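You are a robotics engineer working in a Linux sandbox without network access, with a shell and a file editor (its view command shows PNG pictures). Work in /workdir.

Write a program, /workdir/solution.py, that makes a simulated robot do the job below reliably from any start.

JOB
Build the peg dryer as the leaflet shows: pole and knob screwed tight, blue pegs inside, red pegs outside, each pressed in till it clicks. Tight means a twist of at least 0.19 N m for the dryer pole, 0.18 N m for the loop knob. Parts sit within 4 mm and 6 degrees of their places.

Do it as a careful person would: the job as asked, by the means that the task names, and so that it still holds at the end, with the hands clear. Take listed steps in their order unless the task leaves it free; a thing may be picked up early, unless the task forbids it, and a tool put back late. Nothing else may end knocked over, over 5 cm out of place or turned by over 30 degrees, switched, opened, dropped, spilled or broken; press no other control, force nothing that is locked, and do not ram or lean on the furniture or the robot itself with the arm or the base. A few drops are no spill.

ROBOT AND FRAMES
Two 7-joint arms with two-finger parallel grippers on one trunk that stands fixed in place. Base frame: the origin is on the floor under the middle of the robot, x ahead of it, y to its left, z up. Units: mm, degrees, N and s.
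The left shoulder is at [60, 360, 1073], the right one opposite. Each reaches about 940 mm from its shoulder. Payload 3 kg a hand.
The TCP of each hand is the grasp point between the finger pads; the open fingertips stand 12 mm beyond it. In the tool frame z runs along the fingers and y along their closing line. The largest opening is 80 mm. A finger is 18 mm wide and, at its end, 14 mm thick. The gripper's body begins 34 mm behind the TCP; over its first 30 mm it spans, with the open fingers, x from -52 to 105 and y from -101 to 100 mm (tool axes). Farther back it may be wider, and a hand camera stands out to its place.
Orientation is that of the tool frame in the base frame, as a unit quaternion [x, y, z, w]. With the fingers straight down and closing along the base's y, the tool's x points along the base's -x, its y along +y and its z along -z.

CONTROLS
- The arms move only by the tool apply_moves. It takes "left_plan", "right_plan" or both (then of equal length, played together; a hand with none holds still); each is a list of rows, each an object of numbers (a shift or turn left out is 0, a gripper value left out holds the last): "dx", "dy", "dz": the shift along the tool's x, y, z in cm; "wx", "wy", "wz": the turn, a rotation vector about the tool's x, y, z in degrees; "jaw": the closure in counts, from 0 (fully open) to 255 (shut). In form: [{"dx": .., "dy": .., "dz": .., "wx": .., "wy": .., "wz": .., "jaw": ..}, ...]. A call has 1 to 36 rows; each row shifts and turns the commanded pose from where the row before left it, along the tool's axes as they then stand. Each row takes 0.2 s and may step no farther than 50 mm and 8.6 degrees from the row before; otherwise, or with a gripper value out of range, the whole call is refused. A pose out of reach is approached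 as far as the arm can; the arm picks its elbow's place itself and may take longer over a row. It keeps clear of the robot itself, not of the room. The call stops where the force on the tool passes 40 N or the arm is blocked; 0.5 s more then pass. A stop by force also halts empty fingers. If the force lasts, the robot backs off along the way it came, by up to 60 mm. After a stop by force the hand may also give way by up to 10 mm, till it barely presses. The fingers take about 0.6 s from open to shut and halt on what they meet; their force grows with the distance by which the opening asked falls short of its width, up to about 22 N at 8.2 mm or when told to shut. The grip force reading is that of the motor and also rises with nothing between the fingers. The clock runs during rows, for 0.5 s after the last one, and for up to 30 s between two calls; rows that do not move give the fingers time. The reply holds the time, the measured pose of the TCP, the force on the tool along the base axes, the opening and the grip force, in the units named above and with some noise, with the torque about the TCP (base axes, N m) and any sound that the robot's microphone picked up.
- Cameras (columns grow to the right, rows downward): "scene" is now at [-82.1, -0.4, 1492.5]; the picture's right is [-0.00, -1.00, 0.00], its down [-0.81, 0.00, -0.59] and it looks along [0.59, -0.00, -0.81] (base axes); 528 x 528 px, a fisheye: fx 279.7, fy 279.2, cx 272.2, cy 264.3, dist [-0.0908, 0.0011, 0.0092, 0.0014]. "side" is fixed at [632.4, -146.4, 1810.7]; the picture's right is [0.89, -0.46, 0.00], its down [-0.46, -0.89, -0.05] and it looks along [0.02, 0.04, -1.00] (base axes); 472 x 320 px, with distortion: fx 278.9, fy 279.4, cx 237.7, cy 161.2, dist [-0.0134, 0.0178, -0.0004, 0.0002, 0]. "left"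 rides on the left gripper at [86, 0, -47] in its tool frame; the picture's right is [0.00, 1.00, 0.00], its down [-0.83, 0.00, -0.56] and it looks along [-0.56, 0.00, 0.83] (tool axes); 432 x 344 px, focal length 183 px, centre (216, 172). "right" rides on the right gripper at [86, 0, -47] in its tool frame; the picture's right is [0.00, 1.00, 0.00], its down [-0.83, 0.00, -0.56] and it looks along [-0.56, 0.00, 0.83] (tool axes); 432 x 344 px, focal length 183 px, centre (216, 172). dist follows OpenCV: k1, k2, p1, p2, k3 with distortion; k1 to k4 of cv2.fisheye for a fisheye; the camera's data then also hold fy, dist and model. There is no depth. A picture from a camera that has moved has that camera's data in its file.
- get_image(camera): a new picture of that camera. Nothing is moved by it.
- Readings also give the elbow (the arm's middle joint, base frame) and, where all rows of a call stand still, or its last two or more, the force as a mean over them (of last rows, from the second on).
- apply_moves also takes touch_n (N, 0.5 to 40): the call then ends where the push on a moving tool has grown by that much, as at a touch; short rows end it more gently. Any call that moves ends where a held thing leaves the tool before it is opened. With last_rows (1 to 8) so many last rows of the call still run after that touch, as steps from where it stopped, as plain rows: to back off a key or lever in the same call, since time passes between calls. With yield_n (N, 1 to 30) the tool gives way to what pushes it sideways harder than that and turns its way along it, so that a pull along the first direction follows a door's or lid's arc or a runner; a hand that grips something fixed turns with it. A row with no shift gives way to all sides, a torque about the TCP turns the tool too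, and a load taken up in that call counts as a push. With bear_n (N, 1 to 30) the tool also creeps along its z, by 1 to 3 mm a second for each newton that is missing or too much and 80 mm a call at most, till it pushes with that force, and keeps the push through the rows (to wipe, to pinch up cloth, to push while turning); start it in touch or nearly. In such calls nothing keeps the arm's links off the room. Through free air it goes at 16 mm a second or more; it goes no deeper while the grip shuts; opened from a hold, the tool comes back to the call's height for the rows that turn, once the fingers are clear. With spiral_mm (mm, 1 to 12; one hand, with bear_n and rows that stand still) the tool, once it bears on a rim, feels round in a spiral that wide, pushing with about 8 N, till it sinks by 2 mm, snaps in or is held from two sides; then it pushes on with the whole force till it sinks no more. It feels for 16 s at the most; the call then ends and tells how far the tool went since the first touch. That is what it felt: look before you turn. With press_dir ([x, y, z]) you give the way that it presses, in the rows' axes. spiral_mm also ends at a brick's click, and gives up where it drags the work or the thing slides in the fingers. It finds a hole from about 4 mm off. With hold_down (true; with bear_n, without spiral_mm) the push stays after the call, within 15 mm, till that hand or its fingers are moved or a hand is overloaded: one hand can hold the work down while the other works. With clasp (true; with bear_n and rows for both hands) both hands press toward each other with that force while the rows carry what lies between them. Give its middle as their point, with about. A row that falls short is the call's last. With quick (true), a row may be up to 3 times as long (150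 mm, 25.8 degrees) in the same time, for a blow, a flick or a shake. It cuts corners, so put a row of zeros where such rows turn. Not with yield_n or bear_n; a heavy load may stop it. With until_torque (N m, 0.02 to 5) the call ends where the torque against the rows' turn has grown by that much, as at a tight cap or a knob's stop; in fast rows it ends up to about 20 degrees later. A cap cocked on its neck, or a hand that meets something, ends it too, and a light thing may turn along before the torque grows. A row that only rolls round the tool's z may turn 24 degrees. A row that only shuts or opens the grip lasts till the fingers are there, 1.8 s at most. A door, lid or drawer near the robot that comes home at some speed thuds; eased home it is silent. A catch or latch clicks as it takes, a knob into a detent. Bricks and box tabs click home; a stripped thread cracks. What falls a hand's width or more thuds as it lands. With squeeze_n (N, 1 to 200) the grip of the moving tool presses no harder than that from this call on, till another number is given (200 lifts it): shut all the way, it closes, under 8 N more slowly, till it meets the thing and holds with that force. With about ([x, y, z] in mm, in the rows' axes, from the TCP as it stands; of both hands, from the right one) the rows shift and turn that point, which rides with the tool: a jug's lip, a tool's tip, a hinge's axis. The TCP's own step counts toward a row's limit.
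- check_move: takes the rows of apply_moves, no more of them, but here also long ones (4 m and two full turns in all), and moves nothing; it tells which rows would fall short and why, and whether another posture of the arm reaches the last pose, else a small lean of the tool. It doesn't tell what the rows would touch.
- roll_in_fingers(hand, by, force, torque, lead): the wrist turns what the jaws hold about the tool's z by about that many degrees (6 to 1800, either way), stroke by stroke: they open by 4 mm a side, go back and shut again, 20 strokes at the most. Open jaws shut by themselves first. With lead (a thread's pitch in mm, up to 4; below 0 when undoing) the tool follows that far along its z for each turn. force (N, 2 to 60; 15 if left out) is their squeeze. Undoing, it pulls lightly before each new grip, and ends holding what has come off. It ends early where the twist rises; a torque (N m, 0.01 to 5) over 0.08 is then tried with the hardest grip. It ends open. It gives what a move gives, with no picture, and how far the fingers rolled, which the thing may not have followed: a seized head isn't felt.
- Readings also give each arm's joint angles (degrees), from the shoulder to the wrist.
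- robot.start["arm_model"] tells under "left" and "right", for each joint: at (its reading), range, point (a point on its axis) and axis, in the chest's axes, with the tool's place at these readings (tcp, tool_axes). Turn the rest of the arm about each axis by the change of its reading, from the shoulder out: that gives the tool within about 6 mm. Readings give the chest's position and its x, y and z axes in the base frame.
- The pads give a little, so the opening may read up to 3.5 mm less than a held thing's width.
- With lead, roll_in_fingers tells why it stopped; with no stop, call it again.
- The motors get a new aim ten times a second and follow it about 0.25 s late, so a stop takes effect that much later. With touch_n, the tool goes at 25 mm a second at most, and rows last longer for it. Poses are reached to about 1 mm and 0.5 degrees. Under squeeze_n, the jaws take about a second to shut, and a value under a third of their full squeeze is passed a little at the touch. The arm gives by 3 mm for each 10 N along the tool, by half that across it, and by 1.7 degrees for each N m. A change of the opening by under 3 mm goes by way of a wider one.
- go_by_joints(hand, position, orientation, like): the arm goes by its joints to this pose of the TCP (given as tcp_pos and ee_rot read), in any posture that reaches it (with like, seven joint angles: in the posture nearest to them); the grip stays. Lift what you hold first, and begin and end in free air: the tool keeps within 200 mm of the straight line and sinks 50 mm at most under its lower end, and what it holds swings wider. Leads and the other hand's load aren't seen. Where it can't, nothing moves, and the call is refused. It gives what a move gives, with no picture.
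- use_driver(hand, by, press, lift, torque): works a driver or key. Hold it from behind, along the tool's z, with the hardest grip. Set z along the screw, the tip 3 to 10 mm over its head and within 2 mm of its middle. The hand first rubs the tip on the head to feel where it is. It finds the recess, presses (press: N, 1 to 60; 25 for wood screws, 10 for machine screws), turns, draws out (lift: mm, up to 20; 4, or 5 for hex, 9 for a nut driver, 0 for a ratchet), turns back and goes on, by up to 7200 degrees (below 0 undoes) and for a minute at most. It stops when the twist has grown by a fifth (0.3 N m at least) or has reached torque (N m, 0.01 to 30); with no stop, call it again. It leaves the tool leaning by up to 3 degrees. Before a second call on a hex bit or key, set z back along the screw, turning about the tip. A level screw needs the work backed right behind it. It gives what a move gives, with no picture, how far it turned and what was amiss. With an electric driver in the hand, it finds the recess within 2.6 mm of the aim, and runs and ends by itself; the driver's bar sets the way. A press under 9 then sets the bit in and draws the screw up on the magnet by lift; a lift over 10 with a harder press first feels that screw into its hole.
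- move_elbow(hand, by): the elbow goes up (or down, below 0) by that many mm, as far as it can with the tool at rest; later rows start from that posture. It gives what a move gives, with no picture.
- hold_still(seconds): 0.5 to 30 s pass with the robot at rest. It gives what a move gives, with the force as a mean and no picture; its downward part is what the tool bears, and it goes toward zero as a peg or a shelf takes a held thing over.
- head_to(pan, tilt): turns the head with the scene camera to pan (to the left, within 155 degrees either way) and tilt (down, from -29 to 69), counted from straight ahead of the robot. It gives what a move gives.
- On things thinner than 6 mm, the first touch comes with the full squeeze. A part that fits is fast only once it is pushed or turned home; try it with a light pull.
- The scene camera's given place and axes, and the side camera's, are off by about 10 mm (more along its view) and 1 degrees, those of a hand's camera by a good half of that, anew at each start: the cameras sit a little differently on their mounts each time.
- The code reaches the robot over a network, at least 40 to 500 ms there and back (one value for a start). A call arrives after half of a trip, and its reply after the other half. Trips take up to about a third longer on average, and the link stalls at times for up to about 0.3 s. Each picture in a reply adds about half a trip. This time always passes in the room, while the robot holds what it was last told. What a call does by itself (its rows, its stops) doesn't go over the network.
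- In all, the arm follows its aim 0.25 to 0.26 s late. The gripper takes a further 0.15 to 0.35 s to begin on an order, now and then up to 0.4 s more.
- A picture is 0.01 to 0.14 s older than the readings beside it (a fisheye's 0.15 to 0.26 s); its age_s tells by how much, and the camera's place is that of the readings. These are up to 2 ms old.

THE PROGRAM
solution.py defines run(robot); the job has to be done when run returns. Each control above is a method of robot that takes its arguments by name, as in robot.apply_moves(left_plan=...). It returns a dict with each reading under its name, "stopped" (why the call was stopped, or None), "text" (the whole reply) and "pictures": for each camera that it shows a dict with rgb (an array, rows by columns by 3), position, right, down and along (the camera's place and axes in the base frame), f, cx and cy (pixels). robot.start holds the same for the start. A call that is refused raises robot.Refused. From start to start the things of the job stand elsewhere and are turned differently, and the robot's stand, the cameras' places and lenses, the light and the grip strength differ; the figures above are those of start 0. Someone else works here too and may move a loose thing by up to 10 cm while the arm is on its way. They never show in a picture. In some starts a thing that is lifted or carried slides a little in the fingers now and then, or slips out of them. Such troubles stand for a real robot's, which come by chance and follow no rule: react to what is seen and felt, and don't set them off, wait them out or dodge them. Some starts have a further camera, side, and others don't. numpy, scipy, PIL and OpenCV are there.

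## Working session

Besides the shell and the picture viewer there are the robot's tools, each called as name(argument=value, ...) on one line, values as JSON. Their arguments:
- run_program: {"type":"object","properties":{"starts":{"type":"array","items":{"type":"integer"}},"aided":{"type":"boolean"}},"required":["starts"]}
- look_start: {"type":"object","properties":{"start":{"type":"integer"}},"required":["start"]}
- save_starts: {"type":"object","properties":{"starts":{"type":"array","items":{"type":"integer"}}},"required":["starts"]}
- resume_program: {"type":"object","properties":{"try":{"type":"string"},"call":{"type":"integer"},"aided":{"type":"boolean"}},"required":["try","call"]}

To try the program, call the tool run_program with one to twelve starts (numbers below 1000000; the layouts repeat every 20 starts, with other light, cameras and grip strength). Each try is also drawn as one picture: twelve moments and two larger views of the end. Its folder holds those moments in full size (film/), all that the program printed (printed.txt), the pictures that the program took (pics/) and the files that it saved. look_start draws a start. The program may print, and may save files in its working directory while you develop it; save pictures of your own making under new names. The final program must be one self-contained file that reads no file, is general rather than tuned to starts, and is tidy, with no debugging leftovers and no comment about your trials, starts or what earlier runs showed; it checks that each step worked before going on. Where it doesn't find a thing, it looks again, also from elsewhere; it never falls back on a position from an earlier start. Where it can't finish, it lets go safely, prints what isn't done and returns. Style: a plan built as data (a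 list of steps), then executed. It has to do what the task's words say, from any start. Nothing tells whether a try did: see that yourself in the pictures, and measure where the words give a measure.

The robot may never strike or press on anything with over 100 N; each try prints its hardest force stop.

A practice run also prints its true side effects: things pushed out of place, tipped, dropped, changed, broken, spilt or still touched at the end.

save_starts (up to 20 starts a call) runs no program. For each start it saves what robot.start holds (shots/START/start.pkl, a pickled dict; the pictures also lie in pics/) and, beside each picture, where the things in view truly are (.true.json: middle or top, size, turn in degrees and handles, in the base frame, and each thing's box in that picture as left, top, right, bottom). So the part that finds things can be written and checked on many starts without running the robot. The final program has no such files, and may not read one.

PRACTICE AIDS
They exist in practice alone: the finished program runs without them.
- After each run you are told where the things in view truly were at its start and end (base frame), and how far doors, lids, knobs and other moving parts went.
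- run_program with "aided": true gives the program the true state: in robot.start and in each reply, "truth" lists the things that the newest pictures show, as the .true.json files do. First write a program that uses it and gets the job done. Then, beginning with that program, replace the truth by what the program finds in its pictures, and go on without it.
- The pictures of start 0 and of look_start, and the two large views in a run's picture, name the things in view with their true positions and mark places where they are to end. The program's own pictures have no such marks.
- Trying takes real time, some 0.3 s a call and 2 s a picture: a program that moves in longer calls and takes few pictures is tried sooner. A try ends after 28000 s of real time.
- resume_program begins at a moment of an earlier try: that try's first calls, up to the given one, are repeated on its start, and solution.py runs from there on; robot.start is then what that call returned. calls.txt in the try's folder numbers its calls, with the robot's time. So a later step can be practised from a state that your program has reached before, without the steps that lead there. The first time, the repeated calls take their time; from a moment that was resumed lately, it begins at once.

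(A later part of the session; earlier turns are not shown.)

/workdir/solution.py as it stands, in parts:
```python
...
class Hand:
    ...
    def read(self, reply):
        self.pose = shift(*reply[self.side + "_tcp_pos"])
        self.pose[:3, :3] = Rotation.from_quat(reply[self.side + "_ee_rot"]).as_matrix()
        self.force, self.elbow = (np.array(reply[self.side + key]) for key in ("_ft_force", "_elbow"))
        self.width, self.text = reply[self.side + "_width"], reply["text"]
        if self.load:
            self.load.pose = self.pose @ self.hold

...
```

View /tmp/p137.png

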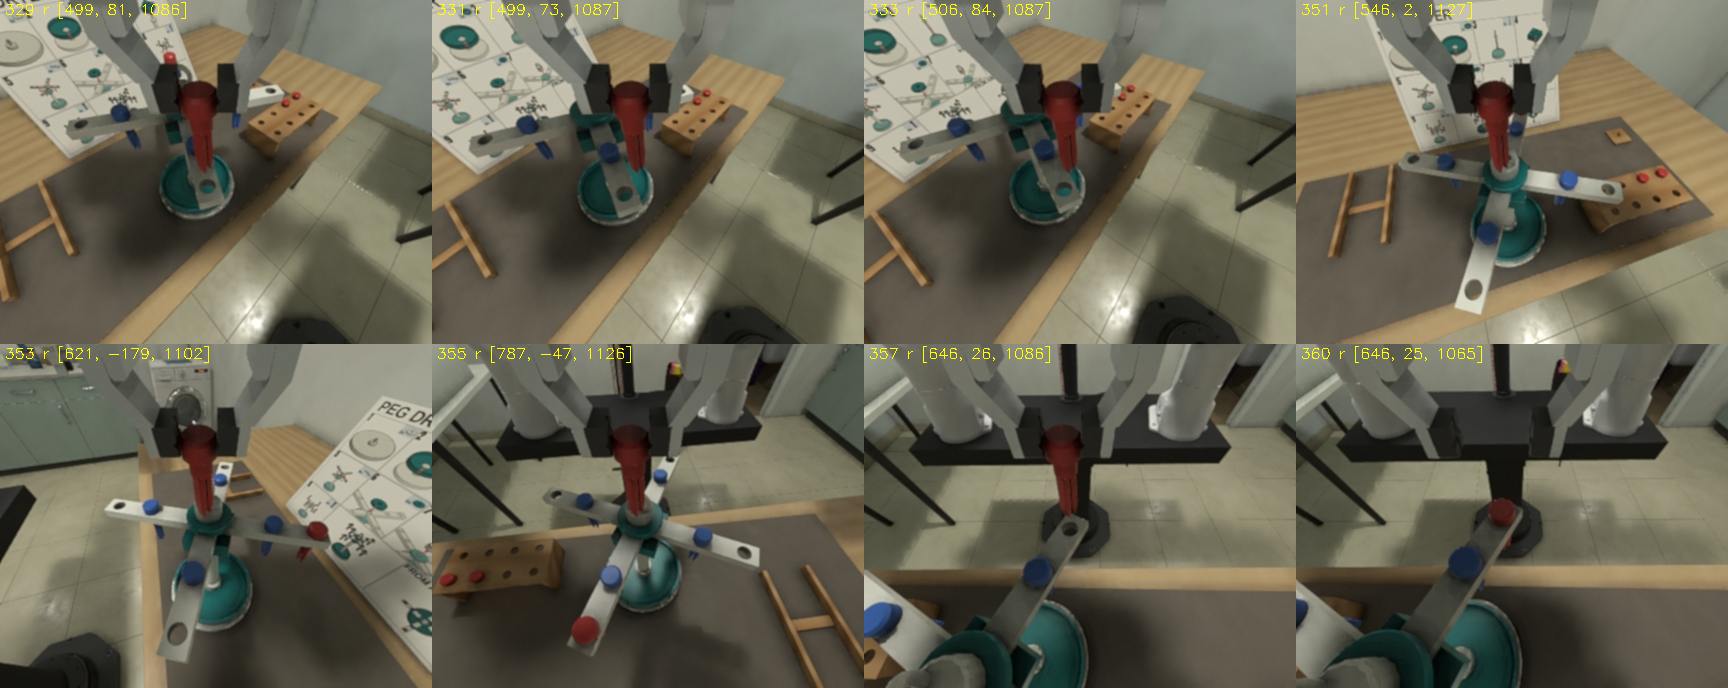

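View /tmp/ends.png

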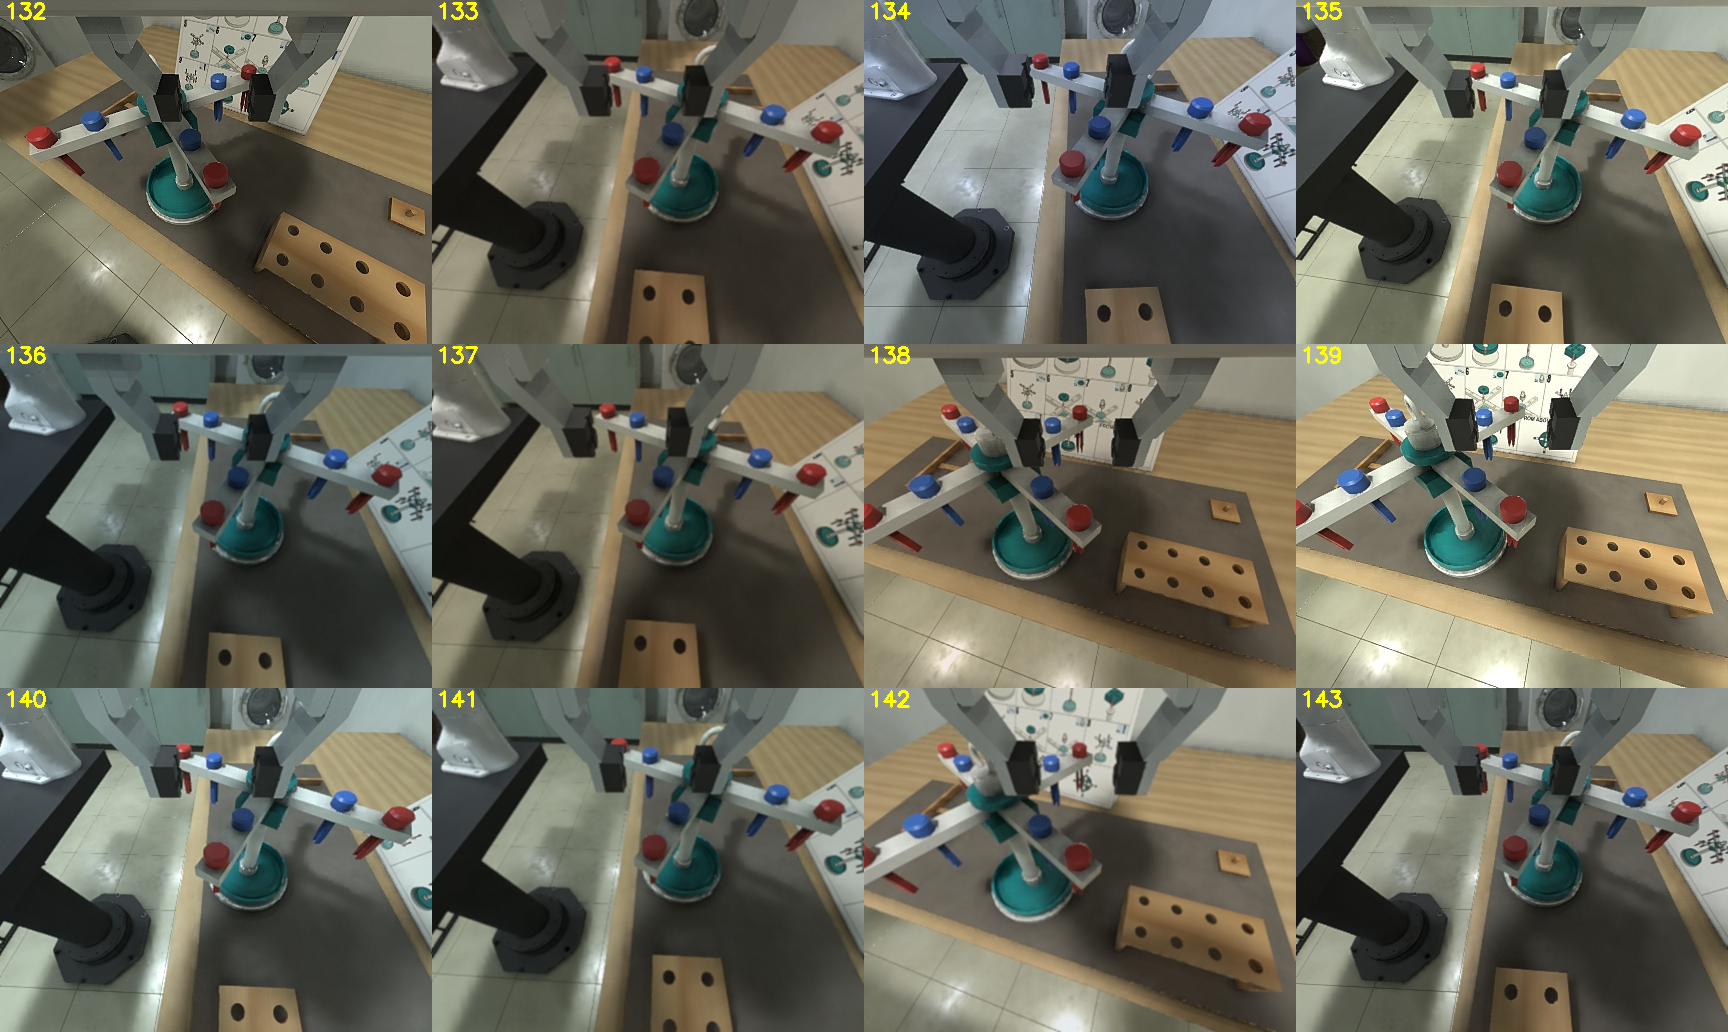

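```bash
cd /workdir; cmp solution.py runs/040_start143/solution.py && echo "identical to the program last run"; awk 'length>120' solution.py | wc -l; grep -nE "open\(|pickle|np\.load|imread|imwrite|truth|sleep|TODO|debug" solution.py; grep -n "print(" solution.py; grep -nE "^(import|from) " solution.py; python3 - <<'EOF'
import ast,re
s=open('/workdir/solution.py').read(); t=ast.parse(s)
names=[n.name for n in ast.walk(t) if isinstance(n,(ast.FunctionDef,ast.ClassDef))]+[x.id for n in t.body if isinstance(n,ast.Assign) for tg in n.targets for x in ast.walk(tg) if isinstance(x,ast.Name)]
print('unused:',[n for n in set(names) if len(re.findall(r'\b'+n+r'\b',s))<2])
EOF
grep -v '^done' runs/040_start1*/printed.txt runs/039_start1*/printed.txt
```

```text
identical to the program last run
0
2027:            print("%s: %s" % (step.title, trouble))
2038:            print("Not done:", "; ".join(left.title for left in PLAN[index:]))
2040:        print("done:", step.title)
7:import contextlib
8:import copy
9:import functools
10:import itertools
11:import re
12:from collections import namedtuple
14:import cv2
15:import numpy as np
16:from scipy.spatial.transform import Rotation
unused: []
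runs/040_start134/printed.txt:lay the dish on the foot: the dish is no longer where it was
runs/040_start136/printed.txt:lay the dish on the foot: the dish is no longer where it was
runs/040_start136/printed.txt:put the hub on: the part slipped out of the fingers
runs/040_start137/printed.txt:press in the red peg on arm 2: the red peg does not go into its place
runs/039_start131/printed.txt:put the hub on: the hub is no longer where it was
```

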